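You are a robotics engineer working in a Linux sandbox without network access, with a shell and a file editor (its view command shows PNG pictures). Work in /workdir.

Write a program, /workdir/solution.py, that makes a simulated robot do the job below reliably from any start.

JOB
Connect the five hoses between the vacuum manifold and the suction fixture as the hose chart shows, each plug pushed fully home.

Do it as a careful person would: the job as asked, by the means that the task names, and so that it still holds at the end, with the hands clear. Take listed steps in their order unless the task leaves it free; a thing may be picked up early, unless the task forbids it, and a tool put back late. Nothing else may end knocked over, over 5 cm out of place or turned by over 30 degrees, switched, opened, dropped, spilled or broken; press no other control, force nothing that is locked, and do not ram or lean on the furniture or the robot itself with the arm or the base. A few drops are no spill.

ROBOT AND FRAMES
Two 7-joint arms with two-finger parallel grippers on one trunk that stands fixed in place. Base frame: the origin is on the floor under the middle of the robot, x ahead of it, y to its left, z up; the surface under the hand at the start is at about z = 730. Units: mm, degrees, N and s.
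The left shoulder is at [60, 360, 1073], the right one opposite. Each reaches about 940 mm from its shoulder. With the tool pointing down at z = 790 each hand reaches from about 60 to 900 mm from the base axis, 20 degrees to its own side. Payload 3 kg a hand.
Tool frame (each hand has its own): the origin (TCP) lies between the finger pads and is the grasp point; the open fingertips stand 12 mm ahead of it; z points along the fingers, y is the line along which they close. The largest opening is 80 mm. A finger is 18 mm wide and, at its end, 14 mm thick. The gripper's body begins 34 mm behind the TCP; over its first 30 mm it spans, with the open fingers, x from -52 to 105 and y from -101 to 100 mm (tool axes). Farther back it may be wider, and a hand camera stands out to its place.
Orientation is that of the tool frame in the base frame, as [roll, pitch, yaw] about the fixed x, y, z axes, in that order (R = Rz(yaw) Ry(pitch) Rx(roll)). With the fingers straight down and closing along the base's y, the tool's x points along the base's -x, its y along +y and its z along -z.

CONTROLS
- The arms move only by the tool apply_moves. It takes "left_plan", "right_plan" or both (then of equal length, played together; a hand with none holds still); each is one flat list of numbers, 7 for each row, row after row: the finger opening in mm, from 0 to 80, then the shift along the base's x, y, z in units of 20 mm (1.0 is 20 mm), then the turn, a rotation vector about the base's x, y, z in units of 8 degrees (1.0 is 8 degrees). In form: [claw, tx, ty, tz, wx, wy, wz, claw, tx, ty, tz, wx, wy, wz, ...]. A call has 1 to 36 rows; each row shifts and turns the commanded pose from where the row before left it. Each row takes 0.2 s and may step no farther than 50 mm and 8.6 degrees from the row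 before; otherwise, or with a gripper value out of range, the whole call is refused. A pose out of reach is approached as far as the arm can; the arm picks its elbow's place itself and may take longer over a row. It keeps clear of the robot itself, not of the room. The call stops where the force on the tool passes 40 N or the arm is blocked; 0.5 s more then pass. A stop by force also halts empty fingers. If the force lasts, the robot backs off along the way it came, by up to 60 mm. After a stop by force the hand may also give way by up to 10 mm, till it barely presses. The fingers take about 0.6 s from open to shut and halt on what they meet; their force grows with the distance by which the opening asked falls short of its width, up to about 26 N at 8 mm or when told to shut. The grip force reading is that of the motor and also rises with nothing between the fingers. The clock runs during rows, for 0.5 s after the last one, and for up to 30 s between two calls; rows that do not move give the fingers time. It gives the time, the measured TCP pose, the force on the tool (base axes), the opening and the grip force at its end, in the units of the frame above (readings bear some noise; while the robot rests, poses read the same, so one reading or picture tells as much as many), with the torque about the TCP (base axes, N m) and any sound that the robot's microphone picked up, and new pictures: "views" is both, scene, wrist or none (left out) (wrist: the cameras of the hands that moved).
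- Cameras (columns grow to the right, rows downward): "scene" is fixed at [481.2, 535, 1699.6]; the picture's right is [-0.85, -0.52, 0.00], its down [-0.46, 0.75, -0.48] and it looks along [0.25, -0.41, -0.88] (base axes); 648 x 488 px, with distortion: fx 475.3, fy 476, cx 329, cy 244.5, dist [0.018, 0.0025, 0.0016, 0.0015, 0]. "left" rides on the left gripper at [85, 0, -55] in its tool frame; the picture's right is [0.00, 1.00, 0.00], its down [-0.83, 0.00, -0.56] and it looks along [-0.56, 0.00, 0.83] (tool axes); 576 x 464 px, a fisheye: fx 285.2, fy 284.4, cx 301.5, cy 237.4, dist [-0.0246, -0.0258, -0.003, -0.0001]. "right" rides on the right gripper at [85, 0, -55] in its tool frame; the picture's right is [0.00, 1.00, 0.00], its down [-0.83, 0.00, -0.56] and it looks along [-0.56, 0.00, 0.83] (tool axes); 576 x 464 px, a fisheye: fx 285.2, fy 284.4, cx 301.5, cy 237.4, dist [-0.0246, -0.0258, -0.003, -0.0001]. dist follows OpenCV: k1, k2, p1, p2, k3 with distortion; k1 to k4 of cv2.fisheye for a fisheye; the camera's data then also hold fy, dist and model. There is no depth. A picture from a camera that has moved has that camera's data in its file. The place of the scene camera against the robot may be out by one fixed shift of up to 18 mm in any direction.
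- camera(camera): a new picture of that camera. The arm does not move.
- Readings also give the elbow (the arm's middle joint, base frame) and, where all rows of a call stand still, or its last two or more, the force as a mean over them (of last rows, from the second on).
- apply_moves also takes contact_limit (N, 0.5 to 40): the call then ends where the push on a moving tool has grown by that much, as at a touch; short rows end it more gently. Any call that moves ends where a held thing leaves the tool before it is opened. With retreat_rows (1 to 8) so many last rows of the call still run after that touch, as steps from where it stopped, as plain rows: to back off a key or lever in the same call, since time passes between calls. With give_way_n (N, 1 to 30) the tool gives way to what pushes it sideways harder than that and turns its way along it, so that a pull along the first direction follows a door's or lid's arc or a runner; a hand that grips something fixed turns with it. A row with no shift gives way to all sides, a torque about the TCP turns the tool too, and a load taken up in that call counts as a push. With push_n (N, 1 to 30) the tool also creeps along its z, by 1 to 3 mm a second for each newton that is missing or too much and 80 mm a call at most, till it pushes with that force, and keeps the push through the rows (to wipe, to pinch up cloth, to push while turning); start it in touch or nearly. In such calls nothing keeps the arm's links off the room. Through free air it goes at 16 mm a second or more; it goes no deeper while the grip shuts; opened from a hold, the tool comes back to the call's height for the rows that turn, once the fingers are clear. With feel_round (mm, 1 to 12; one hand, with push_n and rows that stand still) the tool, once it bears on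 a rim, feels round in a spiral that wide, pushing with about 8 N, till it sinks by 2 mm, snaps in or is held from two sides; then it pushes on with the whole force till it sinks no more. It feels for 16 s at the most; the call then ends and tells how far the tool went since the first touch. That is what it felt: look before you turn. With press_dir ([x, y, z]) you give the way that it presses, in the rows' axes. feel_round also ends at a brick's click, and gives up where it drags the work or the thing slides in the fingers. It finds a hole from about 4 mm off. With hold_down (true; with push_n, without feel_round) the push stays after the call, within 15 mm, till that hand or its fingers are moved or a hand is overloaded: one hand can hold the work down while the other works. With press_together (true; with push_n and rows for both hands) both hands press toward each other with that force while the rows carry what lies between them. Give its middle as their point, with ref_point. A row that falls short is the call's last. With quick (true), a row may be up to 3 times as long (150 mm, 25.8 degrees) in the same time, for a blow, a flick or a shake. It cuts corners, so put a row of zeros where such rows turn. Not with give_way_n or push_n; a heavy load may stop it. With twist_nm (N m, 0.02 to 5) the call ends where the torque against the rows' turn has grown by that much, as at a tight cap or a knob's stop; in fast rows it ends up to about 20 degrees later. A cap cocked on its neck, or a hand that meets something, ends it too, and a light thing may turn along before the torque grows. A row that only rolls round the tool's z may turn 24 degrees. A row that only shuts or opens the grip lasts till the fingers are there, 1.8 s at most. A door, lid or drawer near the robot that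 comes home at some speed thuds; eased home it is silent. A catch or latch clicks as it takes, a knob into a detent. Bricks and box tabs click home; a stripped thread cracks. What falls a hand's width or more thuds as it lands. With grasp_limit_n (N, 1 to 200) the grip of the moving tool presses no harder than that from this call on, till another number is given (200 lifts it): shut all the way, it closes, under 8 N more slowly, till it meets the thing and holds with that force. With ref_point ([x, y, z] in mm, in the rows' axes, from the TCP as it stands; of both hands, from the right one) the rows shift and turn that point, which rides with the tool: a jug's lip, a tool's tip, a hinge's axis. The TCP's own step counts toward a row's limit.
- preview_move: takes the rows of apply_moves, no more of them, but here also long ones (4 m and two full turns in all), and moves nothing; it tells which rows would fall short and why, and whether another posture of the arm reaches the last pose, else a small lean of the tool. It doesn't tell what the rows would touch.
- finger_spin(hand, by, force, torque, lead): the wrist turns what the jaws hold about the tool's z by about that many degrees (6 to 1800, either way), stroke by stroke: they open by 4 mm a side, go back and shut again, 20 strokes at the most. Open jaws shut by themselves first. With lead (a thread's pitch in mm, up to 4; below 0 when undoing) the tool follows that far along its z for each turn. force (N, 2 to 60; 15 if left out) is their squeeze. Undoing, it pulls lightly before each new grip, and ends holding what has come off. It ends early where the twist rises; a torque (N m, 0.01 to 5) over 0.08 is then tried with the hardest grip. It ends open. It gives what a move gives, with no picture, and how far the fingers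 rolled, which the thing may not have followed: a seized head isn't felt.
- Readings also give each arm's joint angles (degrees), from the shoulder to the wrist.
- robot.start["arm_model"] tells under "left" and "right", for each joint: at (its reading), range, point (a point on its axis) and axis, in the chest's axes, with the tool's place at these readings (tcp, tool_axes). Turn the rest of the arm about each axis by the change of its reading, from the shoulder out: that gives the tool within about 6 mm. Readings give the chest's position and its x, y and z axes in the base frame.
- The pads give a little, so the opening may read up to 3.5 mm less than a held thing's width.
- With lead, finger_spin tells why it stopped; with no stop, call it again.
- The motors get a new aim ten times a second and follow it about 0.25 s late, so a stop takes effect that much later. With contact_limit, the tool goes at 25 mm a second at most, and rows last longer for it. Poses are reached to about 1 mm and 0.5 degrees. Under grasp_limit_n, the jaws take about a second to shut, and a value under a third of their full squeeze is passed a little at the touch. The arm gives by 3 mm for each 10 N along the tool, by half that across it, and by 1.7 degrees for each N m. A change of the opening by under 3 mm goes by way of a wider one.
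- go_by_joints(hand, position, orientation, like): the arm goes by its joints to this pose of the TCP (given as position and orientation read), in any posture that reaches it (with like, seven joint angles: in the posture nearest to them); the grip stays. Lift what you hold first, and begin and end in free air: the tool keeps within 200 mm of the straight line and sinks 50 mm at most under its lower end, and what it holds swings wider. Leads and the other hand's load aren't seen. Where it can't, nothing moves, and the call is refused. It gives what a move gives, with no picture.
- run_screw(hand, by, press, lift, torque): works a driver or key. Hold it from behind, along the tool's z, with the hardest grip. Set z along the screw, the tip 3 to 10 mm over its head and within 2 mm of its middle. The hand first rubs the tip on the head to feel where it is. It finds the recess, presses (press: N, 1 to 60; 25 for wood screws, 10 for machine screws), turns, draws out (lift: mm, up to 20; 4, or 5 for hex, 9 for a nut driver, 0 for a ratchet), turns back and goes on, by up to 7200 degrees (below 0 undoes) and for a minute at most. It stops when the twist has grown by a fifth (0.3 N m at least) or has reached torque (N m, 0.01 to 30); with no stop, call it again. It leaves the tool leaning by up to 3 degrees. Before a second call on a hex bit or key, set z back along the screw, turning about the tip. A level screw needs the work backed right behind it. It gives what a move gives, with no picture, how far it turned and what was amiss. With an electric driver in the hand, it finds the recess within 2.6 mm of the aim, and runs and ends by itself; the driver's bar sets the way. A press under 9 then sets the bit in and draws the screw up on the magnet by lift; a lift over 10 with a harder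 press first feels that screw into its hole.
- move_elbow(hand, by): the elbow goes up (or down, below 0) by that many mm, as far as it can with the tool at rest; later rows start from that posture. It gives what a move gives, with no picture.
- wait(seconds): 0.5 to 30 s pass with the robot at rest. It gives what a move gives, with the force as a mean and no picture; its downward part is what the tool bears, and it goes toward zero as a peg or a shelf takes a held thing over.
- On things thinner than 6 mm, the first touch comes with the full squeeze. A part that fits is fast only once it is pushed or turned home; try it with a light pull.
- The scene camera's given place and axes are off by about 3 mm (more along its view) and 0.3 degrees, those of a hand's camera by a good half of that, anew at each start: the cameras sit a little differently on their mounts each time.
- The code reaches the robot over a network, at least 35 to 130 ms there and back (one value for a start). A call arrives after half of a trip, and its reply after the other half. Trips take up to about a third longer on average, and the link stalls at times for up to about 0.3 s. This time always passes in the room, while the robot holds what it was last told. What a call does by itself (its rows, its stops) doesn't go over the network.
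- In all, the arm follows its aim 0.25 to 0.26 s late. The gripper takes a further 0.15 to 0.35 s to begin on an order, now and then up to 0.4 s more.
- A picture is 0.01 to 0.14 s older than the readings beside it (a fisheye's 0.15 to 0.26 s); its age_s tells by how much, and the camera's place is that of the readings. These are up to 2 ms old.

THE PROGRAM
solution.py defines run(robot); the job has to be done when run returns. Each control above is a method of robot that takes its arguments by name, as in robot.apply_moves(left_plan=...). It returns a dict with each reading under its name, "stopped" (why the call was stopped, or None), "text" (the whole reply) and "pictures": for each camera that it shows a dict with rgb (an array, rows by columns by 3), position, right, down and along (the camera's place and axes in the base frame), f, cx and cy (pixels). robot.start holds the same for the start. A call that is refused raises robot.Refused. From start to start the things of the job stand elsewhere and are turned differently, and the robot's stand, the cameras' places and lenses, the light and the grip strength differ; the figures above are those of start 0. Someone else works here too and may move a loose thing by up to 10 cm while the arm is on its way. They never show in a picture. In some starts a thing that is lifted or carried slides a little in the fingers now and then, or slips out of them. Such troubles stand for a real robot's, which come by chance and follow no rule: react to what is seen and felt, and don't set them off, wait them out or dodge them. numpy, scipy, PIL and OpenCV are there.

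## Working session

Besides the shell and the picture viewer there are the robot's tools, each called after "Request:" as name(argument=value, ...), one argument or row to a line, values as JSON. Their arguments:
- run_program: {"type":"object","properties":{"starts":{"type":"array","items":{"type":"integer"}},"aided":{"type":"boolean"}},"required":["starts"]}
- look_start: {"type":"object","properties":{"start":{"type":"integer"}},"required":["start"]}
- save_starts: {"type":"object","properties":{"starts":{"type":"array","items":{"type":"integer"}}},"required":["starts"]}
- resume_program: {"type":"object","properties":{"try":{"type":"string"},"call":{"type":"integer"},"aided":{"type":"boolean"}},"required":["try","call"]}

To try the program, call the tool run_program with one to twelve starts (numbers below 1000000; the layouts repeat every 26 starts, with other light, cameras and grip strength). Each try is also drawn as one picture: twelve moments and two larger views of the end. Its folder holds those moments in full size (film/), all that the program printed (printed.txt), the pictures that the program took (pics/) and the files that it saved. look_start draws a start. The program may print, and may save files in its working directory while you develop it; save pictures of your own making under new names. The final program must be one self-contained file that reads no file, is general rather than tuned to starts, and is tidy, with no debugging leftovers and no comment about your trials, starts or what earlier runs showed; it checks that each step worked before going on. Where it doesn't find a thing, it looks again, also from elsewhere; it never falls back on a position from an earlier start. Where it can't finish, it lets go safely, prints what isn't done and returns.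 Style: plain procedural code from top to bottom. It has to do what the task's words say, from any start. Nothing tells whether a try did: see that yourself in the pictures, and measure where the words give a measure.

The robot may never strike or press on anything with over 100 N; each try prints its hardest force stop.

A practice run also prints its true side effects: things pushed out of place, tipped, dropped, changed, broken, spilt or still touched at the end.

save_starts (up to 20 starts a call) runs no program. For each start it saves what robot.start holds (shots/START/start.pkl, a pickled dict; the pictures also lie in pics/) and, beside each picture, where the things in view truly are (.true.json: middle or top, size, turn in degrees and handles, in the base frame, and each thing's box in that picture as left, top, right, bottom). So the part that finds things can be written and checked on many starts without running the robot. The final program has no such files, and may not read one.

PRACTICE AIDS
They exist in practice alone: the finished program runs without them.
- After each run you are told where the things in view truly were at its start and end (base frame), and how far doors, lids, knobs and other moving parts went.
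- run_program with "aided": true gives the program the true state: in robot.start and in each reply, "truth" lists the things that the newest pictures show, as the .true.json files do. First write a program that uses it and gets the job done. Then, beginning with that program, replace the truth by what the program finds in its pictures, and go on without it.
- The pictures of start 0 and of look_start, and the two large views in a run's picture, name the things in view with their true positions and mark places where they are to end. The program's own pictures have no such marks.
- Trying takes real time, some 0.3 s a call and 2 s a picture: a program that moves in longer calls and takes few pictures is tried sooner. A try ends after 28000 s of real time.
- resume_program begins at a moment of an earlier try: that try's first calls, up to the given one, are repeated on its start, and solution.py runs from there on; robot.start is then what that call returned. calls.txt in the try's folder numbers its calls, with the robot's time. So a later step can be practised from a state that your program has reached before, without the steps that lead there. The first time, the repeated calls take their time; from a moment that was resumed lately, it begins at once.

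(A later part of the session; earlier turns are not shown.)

```bash
cd /workdir && cat src/d_table.py src/e_hand.py
```

```text
# ---------------------------------------------------------------- what lies on the table

def block_frame(hand, points):
    """Depth behind the block's face, way to the left of its middle and height over the table."""
    block = bench[hand]
    offset = np.asarray(points) - block["middle"]
    return offset @ np.array([heading(block["yaw"]), heading(block["yaw"] + 90.0), UP]).T + PORT_HEIGHT * UP


def behind_furniture(eye, points):
    """Whether the way from the eye to each point runs through the blocks or what stands by them."""
    hidden = np.zeros(points.shape[:-1], bool)
    for hand in HANDS:
        start = block_frame(hand, eye)
        way = block_frame(hand, points) - start + 1e-6
        for low, high in FURNITURE[hand]:
            first, second = (np.subtract(low, 4.0) - start) / way, (np.add(high, 4.0) - start) / way
            enter, leave = np.minimum(first, second).max(-1), np.maximum(first, second).min(-1)
            hidden |= (enter < leave) & (enter < 1) & (leave > 0)
    return hidden


def table_map(views, corner, size, height=SLEEVE_RADIUS):
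    """A plan of the table at a height, 1 mm to a cell, with each cell from the view that sees it most steeply.

    Its layers tell how much of each colour, and of anything at all, a cell shows, and whether it is seen.
    """
    corner = np.array([corner[0], corner[1], bench["table"] + height])
    points = plane_grid(corner, heading(90.0), heading(0.0), np.arange(0, size[1] + 3, 3), np.arange(0, size[0] + 3, 3))
    shade, steepest, source = np.zeros((*size, 3), np.float32), np.zeros(size, np.float32), np.zeros(size, np.uint8)
    for number, view in enumerate(views):
        pixels = enlarged(project(view, points), 3, size)
        seen = in_clear_view(view, pixels) & (enlarged(behind_furniture(view["eye"], points), 3, size) < 0.5)
        raw = sample(view["tints"], pixels)
        coarse = np.where(seen[::5, ::5, None], raw[::5, ::5], 0)
        ground = enlarged(ndimage.median_filter(coarse, (11, 11, 1), mode="nearest"), 5, size)
        seen &= ndimage.minimum_filter(np.hypot(ground[..., 0], ground[..., 1]) < 0.2, 9)
        steepness = seen * enlarged(unit(view["eye"] - points)[..., 2], 3, size)
        better = steepness > np.maximum(steepest, 0.35)
        brightness = view["wood"][1] * np.exp(ground[better, 2:])    # near 255, all colours come out paler
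        shade[better] = (raw - ground)[better] * np.interp(brightness, [220.0, 255.0], [1.0, 1.45])
        steepest[better], source[better] = steepness[better], number
    layers = colour_shares(shade)
    return dict(layers, corner=corner, seen=(steepest > 0).astype(np.float32), source=source,
                eyes=[view["eye"] for view in views], anything=reduce(np.maximum, layers.values()))


def lookup(table, layer, points):
    """Values of one layer of the plan at points; 0 off the plan."""
    cells = np.moveaxis(np.asarray(points)[..., :2] - table["corner"][:2], -1, 0)
    return ndimage.map_coordinates(table[layer], cells.reshape(2, -1), order=1).reshape(cells.shape[1:])


def strip(place, yaw, along, across):
    """A level grid of points about a place, so far along the yaw and so far to the left of it."""
    yaw = np.asarray(yaw, float)[..., None, None]
    return (np.asarray(place)[..., None, None, :] + np.asarray(along, float)[:, None, None] * heading(yaw)
            + np.asarray(across, float)[None, :, None] * heading(yaw + 90.0))


def fit_plug(table, colour, place):
    """Place, yaw and likeness (0 to 1) of the plug whose sleeve lies about there."""
    along, across = np.arange(-24.0, 24.1, 1.5), np.arange(-13.5, 13.6, 1.5)
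    sight = place - table["eyes"][table["source"][tuple((place - table["corner"])[:2].astype(int))]]
    sight /= -sight[2]

    def outline(yaw):
        slant = np.abs([sight @ heading(yaw), sight @ heading(yaw + 90.0)])
        width = SLEEVE_RADIUS * np.hypot(1, slant[1])
        length = SLEEVE_HALF + SLEEVE_RADIUS * slant[0] * np.sqrt(np.clip(1 - (across / width) ** 2, 0, 1))
        inside = np.minimum(length - np.abs(along)[:, None], width - np.abs(across))
        return 1 / (1 + np.exp(-inside / 0.9))

    weight = np.where((np.abs(along)[:, None] > SLEEVE_HALF + 1) & (np.abs(across) < 6), 0.3, 1.0)

    def errors(x):
        found = lookup(table, colour, strip([x[0], x[1], 0.0], x[2], along, across))
        return (weight * (found - outline(x[2]))).ravel()

    def slopes(x):
        return np.stack([errors(x + step) - errors(x - step) for step in np.eye(3) / 2], -1)

    guess = min((np.r_[place[:2], yaw] for yaw in range(0, 180, 15)), key=lambda x: np.sum(errors(x) ** 2))
    fit = least_squares(lambda x: errors(guess + x), np.zeros(3), lambda x: slopes(guess + x),
                        x_scale=[1, 1, 4], max_nfev=25)
    place, yaw = place + [fit.x[0], fit.x[1], 0.0], guess[2] + fit.x[2]
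    behind = [lookup(table, colour, strip(place, side, np.arange(-60, -33, 3), np.arange(-12, 13, 2))).max(1).mean()
              + 0.5 * lookup(table, "brass", strip(place, side, np.arange(24, 29, 2), [-2, 0, 2])).mean()
              for side in (yaw, yaw + 180.0)]
    likeness = 1 - np.sum(fit.fun ** 2) / np.sum(outline(yaw) ** 2)
    return dict(colour=colour, place=place, yaw=float(wrap(yaw + 180.0 * (behind[1] > behind[0]))), likeness=likeness)


def disc(size):
    return cv2.getStructuringElement(cv2.MORPH_ELLIPSE, (size, size))


def find_plugs(table, colour):
    """The plugs of that colour on the plan, the clearest first."""
    filled = cv2.filter2D(table[colour], -1, disc(17) / disc(17).sum())
    plugs = []
    for _ in range(5):
        row, column = np.unravel_index(filled.argmax(), filled.shape)
        if filled[row, column] < 0.5:
            break
        plug = fit_plug(table, colour, table["corner"] + [row, column, 0])
        cv2.circle(filled, (int(column), int(row)), 24, 0, -1)
        if plug["likeness"] > 0.66 and all(np.linalg.norm(plug["place"] - other["place"]) > 14 for other in plugs):
            plugs.append(plug)
    return sorted(plugs, key=lambda plug: -plug["likeness"])


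def trace_hose(table, colour, start, yaw, length=HOSE_LENGTH):
    """Points every 10 mm along the hose that leaves start toward yaw, as far as it can be followed."""
    table["ridge"] = cv2.GaussianBlur(table[colour], (0, 0), 1.5)
    paths, yaws, scores = np.array([[start]], float), np.array([yaw], float), np.zeros(1)
    bends = np.arange(-24.0, 24.1, 4.0)
    best, best_score = paths[0], 0.0
    for _ in range(int(length / 10)):
        bent = yaws[:, None] + bends
        ahead = paths[:, -1, None, None] + heading(bent)[:, :, None] * np.array([3.3, 6.7, 10.0])[:, None]
        gain = lookup(table, "ridge", ahead).mean(2) - 0.25 * lookup(table, "seen", ahead).mean(2) - 0.05
        totals = scores[:, None] + gain - 0.3 * (bends / 24.0) ** 2
        order = np.argsort(-totals.ravel())
        ends = ahead[:, :, -1].reshape(-1, 3)
        cells = np.round(np.c_[ends[order, :2] / 2.0, bent.ravel()[order] / 8.0])
        _, first = np.unique(cells, axis=0, return_index=True)
        keep = order[np.sort(first)[:60]]
        paths = np.concatenate([paths[keep // len(bends)], ends[keep, None]], 1)
        yaws, scores = bent.ravel()[keep], totals.ravel()[keep]
        if scores[0] > best_score:
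            best, best_score = paths[0], scores[0]
        elif scores[0] < best_score - 2.5:
            break
    return best


def longest_piece(table, colour):
    """The hose of that colour, followed from its longest visible piece; None if there is none."""
    labels, _ = ndimage.label(table[colour] > 0.5)
    spans = [np.hypot(*labels[box].shape) for box in ndimage.find_objects(labels)]
    if max(spans, default=0) < 70:
        return None
    cells = np.argwhere(labels == 1 + np.argmax(spans))
    seed = table["corner"] + [*cells[len(cells) // 2], 0]
    yaws = np.arange(0.0, 180.0, 10.0)
    yaw = yaws[lookup(table, colour, strip(seed, yaws, np.arange(-20, 21, 4), [0])).sum((1, 2)).argmax()]
    return np.vstack([trace_hose(table, colour, seed, yaw)[:0:-1], trace_hose(table, colour, seed, yaw + 180.0)])


def draw_plug(layer, table, plug, value, width):
    """Paint a plug into a layer of the plan."""
    cells = strip(plug["place"], plug["yaw"], [BARB_END + 3, TIP_END - 3], [0])[:, 0] - table["corner"]
    cv2.line(layer, *(tuple(int(round(v)) for v in cell[1::-1]) for cell in cells), value, width)


def mark_plugs(table):
    """Add to a plan its plugs by colour, and a layer of what stands higher than a hose."""
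    table["plugs"] = {colour: find_plugs(table, colour) for colour in COLOURS}
    table["bulky"] = cv2.morphologyEx((table["anything"] > 0.5).astype(np.float32), cv2.MORPH_OPEN, disc(15))
    for plug in sum(table["plugs"].values(), []):
        draw_plug(table["bulky"], table, plug, 1.0, 8)
    return table


def port_of(side, colour):
    return port_places(bench[side])[bench["chart"][side][colour]]


def lengthened(path, count):
    """The path, carried straight on till it has that many points."""
    return np.vstack([path, path[-1] + np.arange(1, count - len(path) + 1)[:, None] * 10.0 * unit(path[-1] - path[-4])])


def loose_ends(table, colour):
    """The ends of a hose that are not seated.

    Each has its side and port, its plug (None if unseen), a line of points 10 mm apart from this sleeve to the
    other, and as its anchor the port in which the other end is seated (else None).
    """
    sides = [side for side in HANDS if (side, colour) not in seated]
    count = int(SPAN / 10) + 1
    ends = []
    for plug in table["plugs"][colour] if sides else []:
        body = strip(plug["place"], plug["yaw"], [0.0, -10.0, -20.0], [0.0])[:, 0]
        path = np.vstack([body[:2], trace_hose(table, colour, body[2], plug["yaw"] + 180.0)])
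        if len(path) > 5 and len(ends) < len(sides):
            ends.append(dict(plug=plug, path=path, line=lengthened(path, count)))
    if len(ends) < len(sides):
        path = ends[0]["path"] if ends else longest_piece(table, colour)
        if path is None or len(path) < 6:
            return []
        paths = [path[::-1]] if ends else [path, path[::-1]]
        if len(sides) == 1:
            paths = [max(paths, key=lambda path: np.linalg.norm(path[0] - port_of(OTHER[sides[0]], colour)))]
        hidden = max(count - len(path), 0) if ends else 2
        paths = [lengthened(path[::-1], len(path) + hidden)[::-1] for path in paths]
        ends += [dict(plug=None, line=lengthened(path, count)[:count]) for path in paths]
    ends.sort(key=lambda end: -on_bench(end["line"][0])[1])
    return [dict(colour=colour, side=side, plug=end["plug"], line=end["line"], place=end["line"][0],
                 port=port_of(side, colour), anchor=port_of(OTHER[side], colour) if len(sides) == 1 else None)
            for end, side in zip(ends, sides)]


def crossings(table, end, colours):
    """For each of these colours whose hose lies over this end's part of its own, the place where it does."""
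    steps = np.r_[0.0:1.1:0.2, 2.8:36.0:0.2]
    points = np.stack([np.interp(steps, np.arange(len(end["line"])), values) for values in end["line"].T], -1)
    hidden = lookup(table, end["colour"], points) < 0.3
    over = {colour: hidden * lookup(table, colour, points) for colour in colours if colour != end["colour"]}
    return {colour: points[shares.argmax()] for colour, shares in over.items() if shares.max() > 0.6}


def seat_gap(view, side, colour):
    """How far the sleeve of a plug in its port stands off the face, or None if no plug is seen there."""
    port, yaw = port_of(side, colour), bench[side]["yaw"]
    distances = np.arange(14.0, 52.0, 0.25)
    shade = sample(view["tints"], project(view, strip(port, yaw + 180.0, distances, np.arange(-14.0, 14.1, 0.25))))
    around = sample(view["tints"], project(view, strip(port, yaw + 180.0, np.arange(10, 90, 2), np.arange(-35, 36, 2))))
    shares = colour_shares(shade - np.median(around, (0, 1)))
    sleeve = np.minimum(shares[colour] / max(np.percentile(shares[colour], 90), 0.3), 1.0)
    sight = (port - view["eye"]) / (view["eye"] - port)[2]
    widths = 0.25 * np.maximum(sleeve, shares["brass"]).sum(1) / np.hypot(1, sight @ heading(yaw + 90.0))
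    wide = widths > 12.0
    if wide.sum() < 40 or wide[-1]:
        return None
    return distances[np.nonzero(wide)[0][-1]] - 2 * SLEEVE_HALF

# ---------------------------------------------------------------- room for the hand

@lru_cache
def hand_outline(opening):
    """Points on the edges of the hand, in its tool frame."""
    half = opening / 2
    fingers = [((-9, side * half, z0), (9, side * (half + thick), z1))
               for side in (1, -1) for thick, z0, z1 in ((14, -8, 12), (26, -34, -8))]
    points = []
    for low, high in HAND + fingers:
        steps = [np.linspace(a, b, int(abs(b - a) / 12) + 2) for a, b in zip(low, high)]
        grid = np.stack(np.meshgrid(*steps), -1).reshape(-1, 3)
        points.append(grid[((grid == low) | (grid == high)).sum(1) >= 2])
    return np.vstack(points)


def clearance(place, yaw, tilt, opening=GRIP_OPENING):
    """Least distance of the hand from the furniture and from the seated plugs."""
    points = place + hand_outline(opening) @ tool_axes(yaw, tilt).T
    least = np.inf
    for side in HANDS:
        across = [(2 - bench["chart"][side][colour]) * PORT_PITCH for at, colour in seated if at == side]
        boxes = np.array(FURNITURE[side] + [((-55, y - 8, 0), (0, y + 8, PORT_HEIGHT + 8)) for y in across], float)
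        local = block_frame(side, points)[:, None]
        least = min(least, np.maximum(boxes[:, 0] - local, local - boxes[:, 1]).max(-1).min())
    return least


def strain(hand, place, yaw, tilt, spare=0.0):
    """How far (mm or degrees) poses lie beyond the arm's reach, the wrist's travel or the room by the walls.

    Fingers that lean the way of the forearm need more distance from the shoulder, or the wrist would fold over.
    """
    wrist = place - WRIST_LENGTH * np.sin(np.radians(tilt)) * heading(yaw)
    radius, roll = level_distance(wrist, SHOULDER[hand]), SIDE[hand] * (yaw - yaw_of(wrist - SHOULDER[hand]))
    nearest = 305.0 + 8.0 * tilt * np.maximum(np.cos(np.radians(roll)), 0.0)
    outward = SIDE[hand] * on_bench(place)[1]
    beyond = [nearest - radius, radius - 785.0, roll - 135.0, -200.0 - roll,
              outward + 125.0 - WALL[hand], -300.0 - outward]
    return np.maximum(np.max(beyond, 0) + spare, 0.0)


def within_reach(hand, place, yaw, tilt):
    """The yaw, taken the way round that the wrist allows, at which the hand gets to that pose; else None."""
    ways = (wrap(yaw), wrap(yaw) - SIDE[hand] * 360.0)
    return next((way for way in ways if strain(hand, place, way, tilt) == 0), None)


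def tool_height(tilt, tips=ON_TABLE):
    """How high the tool's origin is over the table when the fingertips are so high."""
    return 12.0 * np.cos(np.radians(tilt)) + 9.0 * abs(np.sin(np.radians(tilt))) + tips


def at_height(place, height):
    return np.array([place[0], place[1], bench["table"] + height])


def height_of(place):
    return place[2] - bench["table"]


def travel(robot, poses, **options):
    """Take empty hands to their poses, above everything that stands on the table."""
    def raised(place):
        return at_height(place, max(height_of(place), TRAVEL_HEIGHT))

    low = {hand: [(raised(arms[hand]["aim"]), arms[hand]["yaw"], arms[hand]["tilt"])]
           for hand in poses if height_of(arms[hand]["aim"]) < TRAVEL_HEIGHT - 10.0}
    if low:
        move_hands(robot, low)
    for hand, (place, yaw, tilt) in poses.items():
        swing(robot, hand, raised(place), yaw, tilt)
    return move_hands(robot, {hand: [(raised(pose[0]), *pose[1:]), pose] for hand, pose in poses.items()}, **options)


def holding(hand):
    """Whether the shut fingers have something between them."""
    return arms[hand]["opening"] == 0 and arms[hand]["reply"][hand + "_opening"] > 2.0


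def make_room(robot, hand, places):
    """If the other hand is empty, draw it aside, or up and back, so that this one can work at these places."""
    other = OTHER[hand]
    needed = max(SIDE[other] * on_bench(place)[1] for place in places) + HANDS_APART
    if needed > SIDE[other] * on_bench(arms[other]["aim"])[1] and not holding(other):
        lacking = max(needed - 400.0, 0.0)
        aside = bench_point(200.0 + lacking / 2, SIDE[other] * (needed + 20.0 - lacking), 330.0 + lacking)
        travel(robot, {other: (aside, bench["yaw"], 0.0)})


# ---------------------------------------------------------------- looking

def survey_pose(hand, variant=0):
    """One of the poses from which a hand's camera overlooks its half of the table."""
    distance, sideways, height = ((150, 250, 330), (290, 210, 310), (110, 170, 300), (230, 330, 360))[variant % 4]
    return bench_point(distance, SIDE[hand] * sideways, height), bench["yaw"], -15.0


def survey(robot, variant):
    """Look down with both hands, from a second pose too if a plug is missing. Gives the plan and the loose ends."""
    views = []
    for pose in (variant, variant + 1):
        travel(robot, {hand: survey_pose(hand, pose) for hand in HANDS}, settle=3)
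        views += [look(robot, hand) for hand in HANDS]
        table = mark_plugs(table_map(views, bench["origin"][:2] - [530.0, 600.0], (730, 1300)))
        ends = [end for colour in COLOURS for end in loose_ends(table, colour)]
        if sum(end["plug"] is not None for end in ends) + len(seated) == 2 * len(COLOURS):
            break
    return table, ends


def port_gaps(robot):
    """For each (side, colour) with its plug in the port, how far that stands off the face, seen from straight above."""
    places = {hand: bench_point(2 * SLEEVE_HALF + 1.0, SIDE[hand] * 185.0, TRAVEL_HEIGHT) for hand in HANDS}
    travel(robot, {hand: (places[hand], bench["yaw"] + SIDE[hand] * 90.0, 0.0) for hand in HANDS}, settle=3)
    views = {hand: look(robot, hand) for hand in HANDS}
    gaps = {(side, colour): seat_gap(views[side], side, colour) for side in HANDS for colour in COLOURS}
    return {key: gap for key, gap in gaps.items() if gap is not None}


def close_look(robot, grip):
    """Two views of a grip's place, from above to its right and to its left. None if the hand does not get there."""
    hand, yaw = grip["hand"], grip["yaw"]
    arms[hand]["opening"] = grip["opening"]
    pairs = [strip(at_height(grip["place"], 140.0), yaw, [ahead], [aside - 50.0, aside + 50.0])[0]
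             for aside in (0.0, 45.0, -45.0, 70.0, -70.0) for ahead in (85.0, 50.0, 20.0, -15.0)]
    places = min(pairs, key=lambda pair: sum(strain(hand, place, yaw, 0.0) + 100.0 * (clearance(place, yaw, 0.0) < 10.0)
                                             for place in pair))
    if not travel(robot, {hand: (places[0], yaw, 0.0)}, settle=3):
        return None
    first = look(robot, hand)
    move(robot, hand, [(places[1], yaw, 0.0)], step=35.0, settle=3)
    return first, look(robot, hand)


def near_map(views, place, height=SLEEVE_RADIUS):
    """A small plan around a place."""
    return table_map(views, place[:2] - 100.0, (200, 200), height)


def near_table(views, place):
    """A small plan around a thing, at its height, with the plugs marked."""
    return mark_plugs(near_map(views, place, height_of(place)))


def triangulate(views, places, yaw):
    """The true place of a point on a line along the yaw, which two views show at these places on one level."""
    across = heading(yaw + 90.0)
    slants = [(place - view["eye"]) / (place - view["eye"])[2] for place, view in zip(places, views)]
    rise = (places[1] - places[0]) @ across / ((slants[0] - slants[1]) @ across)
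    return (places[0] + places[1] + rise * (slants[0] + slants[1])) / 2


def locate_plug(views, plug):
    """The plug, with its true height, from two close views; None if it no longer lies about there."""
    for height in (SLEEVE_RADIUS, 25.0, 45.0):
        found = [[new for new in find_plugs(near_map([view], plug["place"], height), plug["colour"])
                  if level_distance(new["place"], plug["place"]) < 45.0 and abs(wrap(new["yaw"] - plug["yaw"])) < 35.0]
                 for view in views]
        if all(found):
            first, second = found[0][0], found[1][0]
            place = triangulate(views, [first["place"], second["place"]], plug["yaw"])
            if SLEEVE_RADIUS - 4.0 < height_of(place) < 70.0:
                return dict(first, place=place, yaw=first["yaw"] + wrap(second["yaw"] - first["yaw"]) / 2)
    return None


def locate_hose(views, colour, spot, yaw):
    """The true place and yaw of the hose that runs past a spot, from two close views; None if it is not seen there."""
    along, across = np.arange(-16.0, 16.1, 4.0), np.arange(-40.0, 40.1, 1.0)
    places, slopes = [], []
    for view in views:
        shares = lookup(near_map([view], spot), colour, strip(spot, yaw, along, across))
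        shares = shares * (shares > 0.6 * shares.max(1, keepdims=True))
        rows = shares.max(1) > 0.5
        if rows.sum() < 6:
            return None
        slope, offset = theilslopes(shares[rows] @ across / shares[rows].sum(1), along[rows], method="joint")[:2]
        places.append(at_height(spot + offset * heading(yaw + 90.0), SLEEVE_RADIUS))
        slopes.append(slope)
    yaw += np.degrees(np.arctan(np.mean(slopes)))
    place = triangulate(views, places, yaw)
    return (place, yaw) if -4.0 < height_of(place) < 90.0 else None
```

```bash
cd /workdir && cat src/f_plan.py
```

```text
# ---------------------------------------------------------------- choosing grips
# A grip names the hand, its place, yaw, tilt and opening, the widths at which the shut fingers hold the right
# thing, and the length along the hose from the middle of the sleeve.

def crowded(table, layer, place, yaw, along, inner, outer):
    """Whether a layer shows anything to the left or right of a place, between these distances."""
    across = np.arange(inner, outer + 0.1, 1.5)
    points = strip(place, yaw, np.arange(along[0], along[1] + 0.1, 2.0), np.r_[across, -across])
    return (lookup(table, layer, points) > 0.45).sum() > 2


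def covered(table, plug, along):
    """Whether a hose of another colour lies over this stretch of a plug's sleeve."""
    points = strip(plug["place"], plug["yaw"], np.arange(along[0], along[1] + 0.1, 2.0), [-3.0, 0.0, 3.0])
    own = lookup(table, plug["colour"], points)
    return any((lookup(table, colour, points) > own + 0.3).sum() > 2 for colour in COLOURS)


def connected_colours():
    return {colour for _, colour in seated}


def has_missed(hand, colour, place):
    """Whether this hand has already tried in vain to grip the hose about there."""
    return any(miss[:2] == (hand, colour) and level_distance(miss[2], place) < 22.0 for miss in missed)


def firm_grip(table, plug, hand, side):
    """The grip with which the hand can take a plug that lies flat and free straight to a port, or None.

    Where the wrist does not turn far enough, the fingers come askew and turn the plug as they shut.
    """
    place = at_height(plug["place"] - GRIP_BEHIND * heading(plug["yaw"]), tool_height(GRIP_TILT))
    raised = height_of(plug["place"]) > SLEEVE_RADIUS + 4.5
    if raised or covered(table, plug, (-12, 12)) or has_missed(hand, plug["colour"], place):
        return None
    for askew in (0.0, 10.0, 20.0):
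        yaw = within_reach(hand, place, plug["yaw"] - SIDE[side] * askew, GRIP_TILT)
        opening = GRIP_OPENING + 0.35 * askew
        if (yaw is not None and clearance(place, yaw, GRIP_TILT, opening) > 4.0
                and not crowded(table, "anything", place, yaw, (-9, 13), opening / 2 + 1.5, opening / 2 + 15.5)):
            return dict(hand=hand, place=place, yaw=yaw, tilt=GRIP_TILT, opening=opening,
                        widths=SLEEVE_WIDTHS, length=GRIP_BEHIND)
    return None


def upright_grips(table, colour, place, yaw, opening, **details):
    """The grips with which upright fingers can straddle a line clear of the connected hoses, the handiest first."""
    if any(crowded(table, other, place, yaw, (-14, 14), 0.0, opening / 2 + 19.0)
           for other in connected_colours() - {colour}):
        return []
    grips = []
    for way in (yaw, yaw + 180.0):
        room = clearance(place, way, 0.0, opening)
        for hand in HANDS:
            reached = within_reach(hand, place, way, 0.0)
            if room > 4.0 and reached is not None and not has_missed(hand, colour, place):
                awkward = (0.2 * abs(reached) + 1.5 * strain(hand, place, reached, 0.0, 25.0)
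                           - 0.3 * SIDE[hand] * np.clip(on_bench(place)[1], -150, 150) - min(room, 15.0))
                grips.append(dict(details, hand=hand, place=place, yaw=reached, tilt=0.0, opening=opening,
                                  awkward=awkward))
    return sorted(grips, key=lambda grip: grip["awkward"])


def pinch_grips(table, plug):
    """Grips on the upper half of a sleeve, with the fingertips just above any hoses that lie beside it."""
    level = max(height_of(plug["place"]) - 2.0, SLEEVE_RADIUS)
    for behind in (0.0, 6.0, -6.0, 10.0):
        place = plug["place"] - behind * heading(plug["yaw"])
        beside = (place, plug["yaw"], (-10, 10), 12.0, GRIP_OPENING / 2 + 15.0)
        if (level < 20.0 and crowded(table, "bulky", *beside)) or covered(table, plug, (-behind - 6, -behind + 6)):
            continue
        for tips in [OVER_HOSE] if crowded(table, "anything", *beside) else [ON_TABLE, OVER_HOSE]:
            place = at_height(place, tool_height(0.0, max(tips, level - 3.5)))
            grips = upright_grips(table, plug["colour"], place, plug["yaw"], GRIP_OPENING,
                                  widths=(11.0, SLEEVE_WIDTHS[1]), length=behind, shared=False)
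            if grips:
                return grips
    return []


def lifting_grip(table, plug, hands, side):
    """The best grip with which one of these hands can begin to take the plug to its port without coiling the hose."""
    pinches = [grip for grip in pinch_grips(table, plug) if abs(wrap(grip["yaw"] - plug["yaw"])) < 1.0]
    for hand in hands:
        for grip in [firm_grip(table, plug, hand, side)] + pinches:
            if grip and grip["hand"] == hand and SIDE[side] * grip["yaw"] > -60.0:
                return grip
    return None


def straddles(table, colour, spot, yaw, length):
    """Grips on a hose at a spot where the fingers have room. A shared one takes in a loose hose beside it."""
    stances = ((0.0, 20.0), (4.0, 28.0), (-4.0, 28.0), (9.0, 38.0), (-9.0, 38.0))
    for (aside, opening), askew in product(stances, (0.0, 15.0, -15.0)):
        place = at_height(spot + aside * heading(yaw + 90.0), max(tool_height(0.0), height_of(spot) - 2.0))
        around, half = (place, yaw + askew, (-11, 11)), opening / 2
        if crowded(table, "anything", *around, half - 1.0, half + 15.0) or crowded(table, "bulky", *around, 0.0, half):
            continue
        shared = any(crowded(table, other, *around, 0.0, half) for other in COLOURS if other != colour)
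        grips = upright_grips(table, colour, place, yaw + askew, opening,
                              widths=(2.5, 14.0), length=length, shared=shared, spot=spot)
        if grips:
            return grips
    return []


def hose_grips(table, end):
    """Grips along this end's part of a hose, 30 mm apart where they hold it alone."""
    line, grips, last = end["line"], [], -np.inf
    for i in range(4, 30 if end["anchor"] is None else 36):
        yaw = yaw_of(line[i - 2] - line[i + 2])
        visible = lookup(table, end["colour"], strip(line[i], yaw, [-8, 0, 8], [-2, 0, 2])).max(1).min() > 0.5
        if visible and i >= last + 3:
            found = straddles(table, end["colour"], line[i - 1:i + 2].mean(0), yaw, 10.0 * i)[:2]
            grips += found
            if found and not found[0]["shared"]:
                last = i
    return grips


# ---------------------------------------------------------------- choosing where to lay a hose
# A plan is a cost and a list of moves. A move is (end, grip, goal, yaw): where that grip is to be laid down.

def too_near(points):
    """By how much plugs at these points are too near the blocks for the hand."""
    distance, sideways, _ = on_bench(points)
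    return np.clip(np.minimum(135.0 - distance, 360.0 - np.abs(sideways)), 0.0, None)


def under_loop(colour, points):
    """How deep these points lie in the area that this hose covers once it is connected."""
    left, right = (on_bench(port_of(side, colour))[1] for side in HANDS)
    distance, sideways, _ = on_bench(points)
    across = np.abs(2 * sideways - left - right) / (left - right + 110.0)
    return 250.0 * np.clip(1 - np.cbrt((np.maximum(distance, 0.0) / 250.0) ** 3 + across ** 3), 0.0, None)


def near_edge(points):
    """How far these points reach into the table's margin."""
    distance, sideways, _ = on_bench(points)
    return np.clip(np.maximum(distance - 385.0, np.maximum(-460.0 - sideways, sideways - 500.0)), 0.0, None)


def distances_from(taken):
    """For each cell the distance from the nearest one that is taken."""
    return cv2.distanceTransform(1 - taken.astype(np.uint8), cv2.DIST_L2, 3)


def mark_room(table, colour):
    """Add to a plan the distance from the nearest plug, and from the nearest thing, that is no part of this hose."""
    taken = ((table["anything"] > 0.45) | (table["seen"] < 0.5)).astype(np.uint8)
    taken[cv2.dilate(table[colour], disc(7)) > 0.4] = 0
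    plugs = np.zeros_like(taken)
    for plug in sum(table["plugs"].values(), []):
        if plug["colour"] == colour:
            draw_plug(taken, table, plug, 0, 20)
        else:
            draw_plug(plugs, table, plug, 1, 16)
    table["to_plug"], table["to_anything"] = distances_from(plugs), distances_from(taken | plugs)


def mark_waiting(table, hoses, colour, waiting):
    """Add to a plan what this hose is to stay off: the hoses that wait to be handled, and the connected loops.

    The last of those that wait is the next to be connected. Loops that come later count for less.
    """
    taken = np.zeros(table["seen"].shape, bool)
    for other in set(waiting) - {colour} - set(hoses[colour]["under"]):
        taken |= table[other] > 0.6
    table["to_waiting"] = distances_from(taken)
    table["loops"] = dict.fromkeys(hoses if colour != waiting[-1] else [], 0.4)
    table["loops"].update(dict.fromkeys(connected_colours() | {waiting[-1]}, 1.2))
    table["loops"].pop(colour, None)


def room_for_plug(table, layer, places, yaws):
    """The least value of a distance layer along plugs at these places."""
    return lookup(table, layer, strip(places, yaws, [-20.0, -7.0, 6.0, 19.0], [0.0])).min((-2, -1))


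def dragged(end, grip, goals):
    """For each goal of the grip, the points of the hose and the yaw of its plug when it has been laid down there.

    Held near a plug, the hose swings like a rod about its far end. Held in the middle, it bows and its ends lag.
    """
    held, length, anchored = grip["place"], grip["length"], end["anchor"] is not None
    far = at_height(end["anchor"] if anchored else end["line"][-1], height_of(held))
    ways = []
    for tip, reach in ((at_height(end["place"], height_of(held)), length), (far, SPAN - length)):
        axis = unit(tip - held)
        aside = goals - held - np.outer((goals - held) @ axis, axis)
        way = tip - goals + aside * np.interp(reach, [150, 190, 260, 340, 420], [1.0, 0.5, 0.38, 0.12, -0.1])
        extent = np.clip(np.linalg.norm(way, axis=1, keepdims=True), level_distance(tip, held), reach)
        ways.append(unit(way) * extent / max(reach, 1.0))
    if anchored:
        ways[1] = (far - goals) / (SPAN - length)
    if length <= NEAR_PLUG:
        chord = yaw_of(-ways[1])
        ways[0] = heading(chord + anchored * 0.5 * wrap(chord - bench["yaw"] - 180.0))
    along = (10.0 * np.arange(len(end["line"])) - length)[:, None]
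    after = goals[:, None] + np.maximum(-along, 0.0) * ways[0][:, None] + np.maximum(along, 0.0) * ways[1][:, None]
    return after, yaw_of(ways[0])


def chance(amount, full):
    """Grows from 0 to 1 as the amount goes from nothing to full."""
    return np.clip(amount / full, 0.0, 1.0)


def fault(amount, slope):
    """The cost of a fault: that of one more move once it is clearly there, and more as it grows."""
    return ONE_MOVE * chance(amount, 15.0) + slope * np.maximum(amount, 0.0)


def plug_costs(table, end, places, yaws, doubt):
    """How bad it is for a plug to lie at these places, give or take the doubt."""
    side, inward = end["side"], places + doubt * unit(bench_point(-100.0, 0.0, 0.0) - places)
    yaws = wrap(yaws - SIDE[side] * 90.0) + SIDE[side] * 90.0
    hemmed = chance(too_near(places), 60.0)
    crowding = chance(30.0 + doubt - room_for_plug(table, "to_anything", places, yaws), 15.0 + doubt)
    jostling = chance(28.0 + doubt - room_for_plug(table, "to_plug", places, yaws), 2.0 * doubt)
    stuck = (end["grip"] is None) * chance(55.0 - level_distance(places, end["place"]), 30.0)
    looped = reduce(np.maximum, [weight * fault(under_loop(colour, inward), 0.8)
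                                 for colour, weight in table["loops"].items()], 0.0)
    return (ONE_MOVE * (2.0 * hemmed + 0.4 * crowding + np.maximum(jostling, stuck)) + fault(too_near(inward), 2.5)
            + looped + fault(strain(side, places, yaws - SIDE[side] * 10.0, GRIP_TILT, doubt / 2), 1.0))


def landing_costs(table, hoses, end, after, plug_yaws, doubt):
    """How bad it is for a hose to come to lie along each of these lines, which begin at this end."""
    hose, line = hoses[end["colour"]], end["line"]
    costs = (plug_costs(table, end, after[:, 0], plug_yaws, doubt)
             + 6.0 * near_edge(after[:, ::4]).max(1) + too_near(after[:, ::4]).mean(1)
             + 0.8 * ONE_MOVE * chance(14.0 - lookup(table, "to_waiting", after).min(1), 8.0)
             + 0.3 * ONE_MOVE * chance(20.0 - lookup(table, "to_plug", after[:, ::2]).min(1), 10.0))
    for far_end in [other for other in hose["ends"] if other is not end]:
        apart = SIDE[end["side"]] * (on_bench(after[:, 0])[1] - on_bench(after[:, -1])[1])
        costs += plug_costs(table, far_end, after[:, -1], yaw_of(after[:, -1] - after[:, -3]), doubt)
        costs += fault(HANDS_APART + 30.0 - apart, 1.0)
    for colour, place in hose["under"].items():    # a hose on top goes along, perhaps toward the table's edge
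        i = level_distance(line, place).argmin()
        outward = 1.5 * np.maximum(on_bench(after[:, i])[0] - on_bench(line[i])[0], 0.0)
        outermost = on_bench(hoses[colour]["ends"][0]["line"])[0].max()
        costs += 0.7 * level_distance(after[:, i], line[i]) + 4.0 * np.clip(outermost + outward - 440.0, 0.0, outward)
    return costs


def grip_cost(grip):
    """How much worse a grip is than a handy one on the sleeve."""
    on_hose = grip["length"] > SLEEVE_HALF
    return 0.3 * min(grip["length"], 150.0) + 20.0 * on_hose + 150.0 * grip["shared"] + grip["awkward"]


def cheapest(costs, moves, tries):
    """The best plan that the arms can carry out, or None. Each move comes with one goal and yaw for each cost.

    The more often a hose has been tried, the farther it has to go.
    """
    farthest = np.max([level_distance(goals, grip["place"]) for _, grip, goals, _ in moves], 0)
    costs[farthest < min(25.0 + 10.0 * tries, 80.0)] = np.inf
    for _, grip, goals, yaws in moves:
        costs[strain(grip["hand"], goals, yaws, 0.0, 3.0) > 0] = np.inf
    for i in np.argsort(costs)[:min(np.isfinite(costs).sum(), 200)]:
        if all(clearance(goals[i], yaws[i], 0.0, 30.0) > 8.0 for _, _, goals, yaws in moves):
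            return (costs[i] + np.mean([grip_cost(grip) for _, grip, _, _ in moves]),
                    [(end, grip, goals[i], yaws[i]) for end, grip, goals, yaws in moves])
    return None


def along_line(grip, yaws):
    """The yaws at which the hand lies along lines of these yaws with the least turn."""
    return grip["yaw"] + wrap(2 * (yaws - grip["yaw"])) / 2


def level_grid(middle, ahead, aside):
    """A list of places, so far ahead of the middle and so far to its left."""
    return plane_grid(middle, heading(0.0), heading(90.0), ahead, aside).reshape(-1, 3)


def plan_drag(table, hoses, end, grip):
    """The best plan for moving a hose with one hand at this grip."""
    held, near = grip["place"], grip["length"] <= NEAR_PLUG
    steps = np.arange(-240.0, 241.0, 12.0) * (1.0 if near else 1.2)
    goals = level_grid(held, steps, steps)
    after, plug_yaws = dragged(end, grip, goals)
    travelled = level_distance(goals, held)
    pushed = sum(np.maximum(level_distance(held, tip) - level_distance(goals, tip), 0.0)
                 for tip in end["line"][[-1] if near else [0, -1]])
    costs = (0.2 * travelled + travelled ** 2 / 600.0 + 3.0 * pushed
             + landing_costs(table, hoses, end, after, plug_yaws, 14.0 if near else 30.0))
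    if end["anchor"] is not None:
        costs[level_distance(goals, end["anchor"]) > SPAN - grip["length"] - 70.0] = np.inf
    yaws = along_line(grip, plug_yaws) if near else np.full(len(goals), grip["yaw"])
    return cheapest(costs, [(end, grip, goals, yaws)], hoses[end["colour"]]["tries"])


def plan_lift(table, hoses, ends, grips):
    """The best plan for lifting a hose near both plugs and laying it down straight."""
    left, right = (grip["place"] for grip in grips)
    free_length = SPAN - sum(grip["length"] + 18.0 * (grip["length"] > SLEEVE_HALF) for grip in grips)
    apart = max(level_distance(left, right), free_length - 14.0)
    steps, slants = np.arange(-250.0, 251.0, 10.0), np.arange(-24.0, 24.1, 6.0)
    middles = level_grid((left + right) / 2, steps[::2], steps)
    middles, slants = np.tile(middles, (len(slants), 1)), np.repeat(slants, len(middles))
    yaws = bench["yaw"] + 90.0 + slants
    goals = [middles + SIDE[hand] * apart / 2 * heading(yaws) for hand in HANDS]
    along = np.linspace(grips[0]["length"], -apart - grips[1]["length"], len(ends[0]["line"]))
    after = goals[0][:, None] + along[:, None] * heading(yaws)[:, None]
    costs = (0.15 * (level_distance(goals[0], left) + level_distance(goals[1], right)) + 0.5 * np.abs(slants)
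             + landing_costs(table, hoses, ends[0], after, yaws, 8.0))
    moves = [(end, grip, places, along_line(grip, yaws)) for end, grip, places in zip(ends, grips, goals)]
    return cheapest(costs, moves, hoses[ends[0]["colour"]]["tries"])


def plan_shift(table, hoses, colour, waiting):
    """The best plan for bringing a hose to a better place with one hand or with both, or None."""
    mark_room(table, colour)
    mark_waiting(table, hoses, colour, waiting)
    ends, plans, pair = hoses[colour]["ends"], [], []
    for end in ends:
        grips = hose_grips(table, end) + (pinch_grips(table, end["plug"])[:2] if end["plug"] else [])
        plans += [plan_drag(table, hoses, end, grip) for grip in grips]
        near = [grip for grip in grips
                if grip["hand"] == end["side"] and grip["length"] <= NEAR_PLUG and not grip["shared"]]
        pair += sorted(near, key=grip_cost)[:1]
    if len(pair) == 2 and on_bench(pair[0]["place"])[1] - on_bench(pair[1]["place"])[1] > HANDS_APART:
        plans.append(plan_lift(table, hoses, ends, pair))
    return min(filter(None, plans), key=lambda plan: plan[0], default=None)


def regrip_goal(table, end, grip):
    """The nearest place and yaw at which a pinched plug can be gripped firmly, with the far end left alone; or None."""
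    mark_room(table, end["colour"])
    steps, held, far = np.arange(-120.0, 121.0, 6.0), grip["place"], end["line"][-1]
    goals = np.tile(level_grid(held, steps, steps), (2, 1))
    turns = np.repeat([0.0, -SIDE[end["side"]] * 20.0], len(steps) ** 2)
    yaws = grip["yaw"] + wrap(yaw_of(goals - far) - yaw_of(held - far)) + turns
    room = room_for_plug(table, "to_anything", goals, yaws)
    stretch = level_distance(goals, far) - level_distance(held, far)
    costs = (level_distance(goals, held) + np.abs(turns) + 4.0 * np.abs(stretch)
             + 4.0 * np.maximum(40.0 - room, 0.0) + 5.0 * near_edge(goals))
    costs[(room < 28.0) | (stretch > 10.0) | (strain(grip["hand"], goals, yaws, GRIP_TILT) > 0)] = np.inf
    for i in np.argsort(costs)[:min(np.isfinite(costs).sum(), 300)]:
        if clearance(at_height(goals[i], tool_height(GRIP_TILT)), yaws[i], GRIP_TILT) > 8.0:
            return goals[i], yaws[i]
    return None
```

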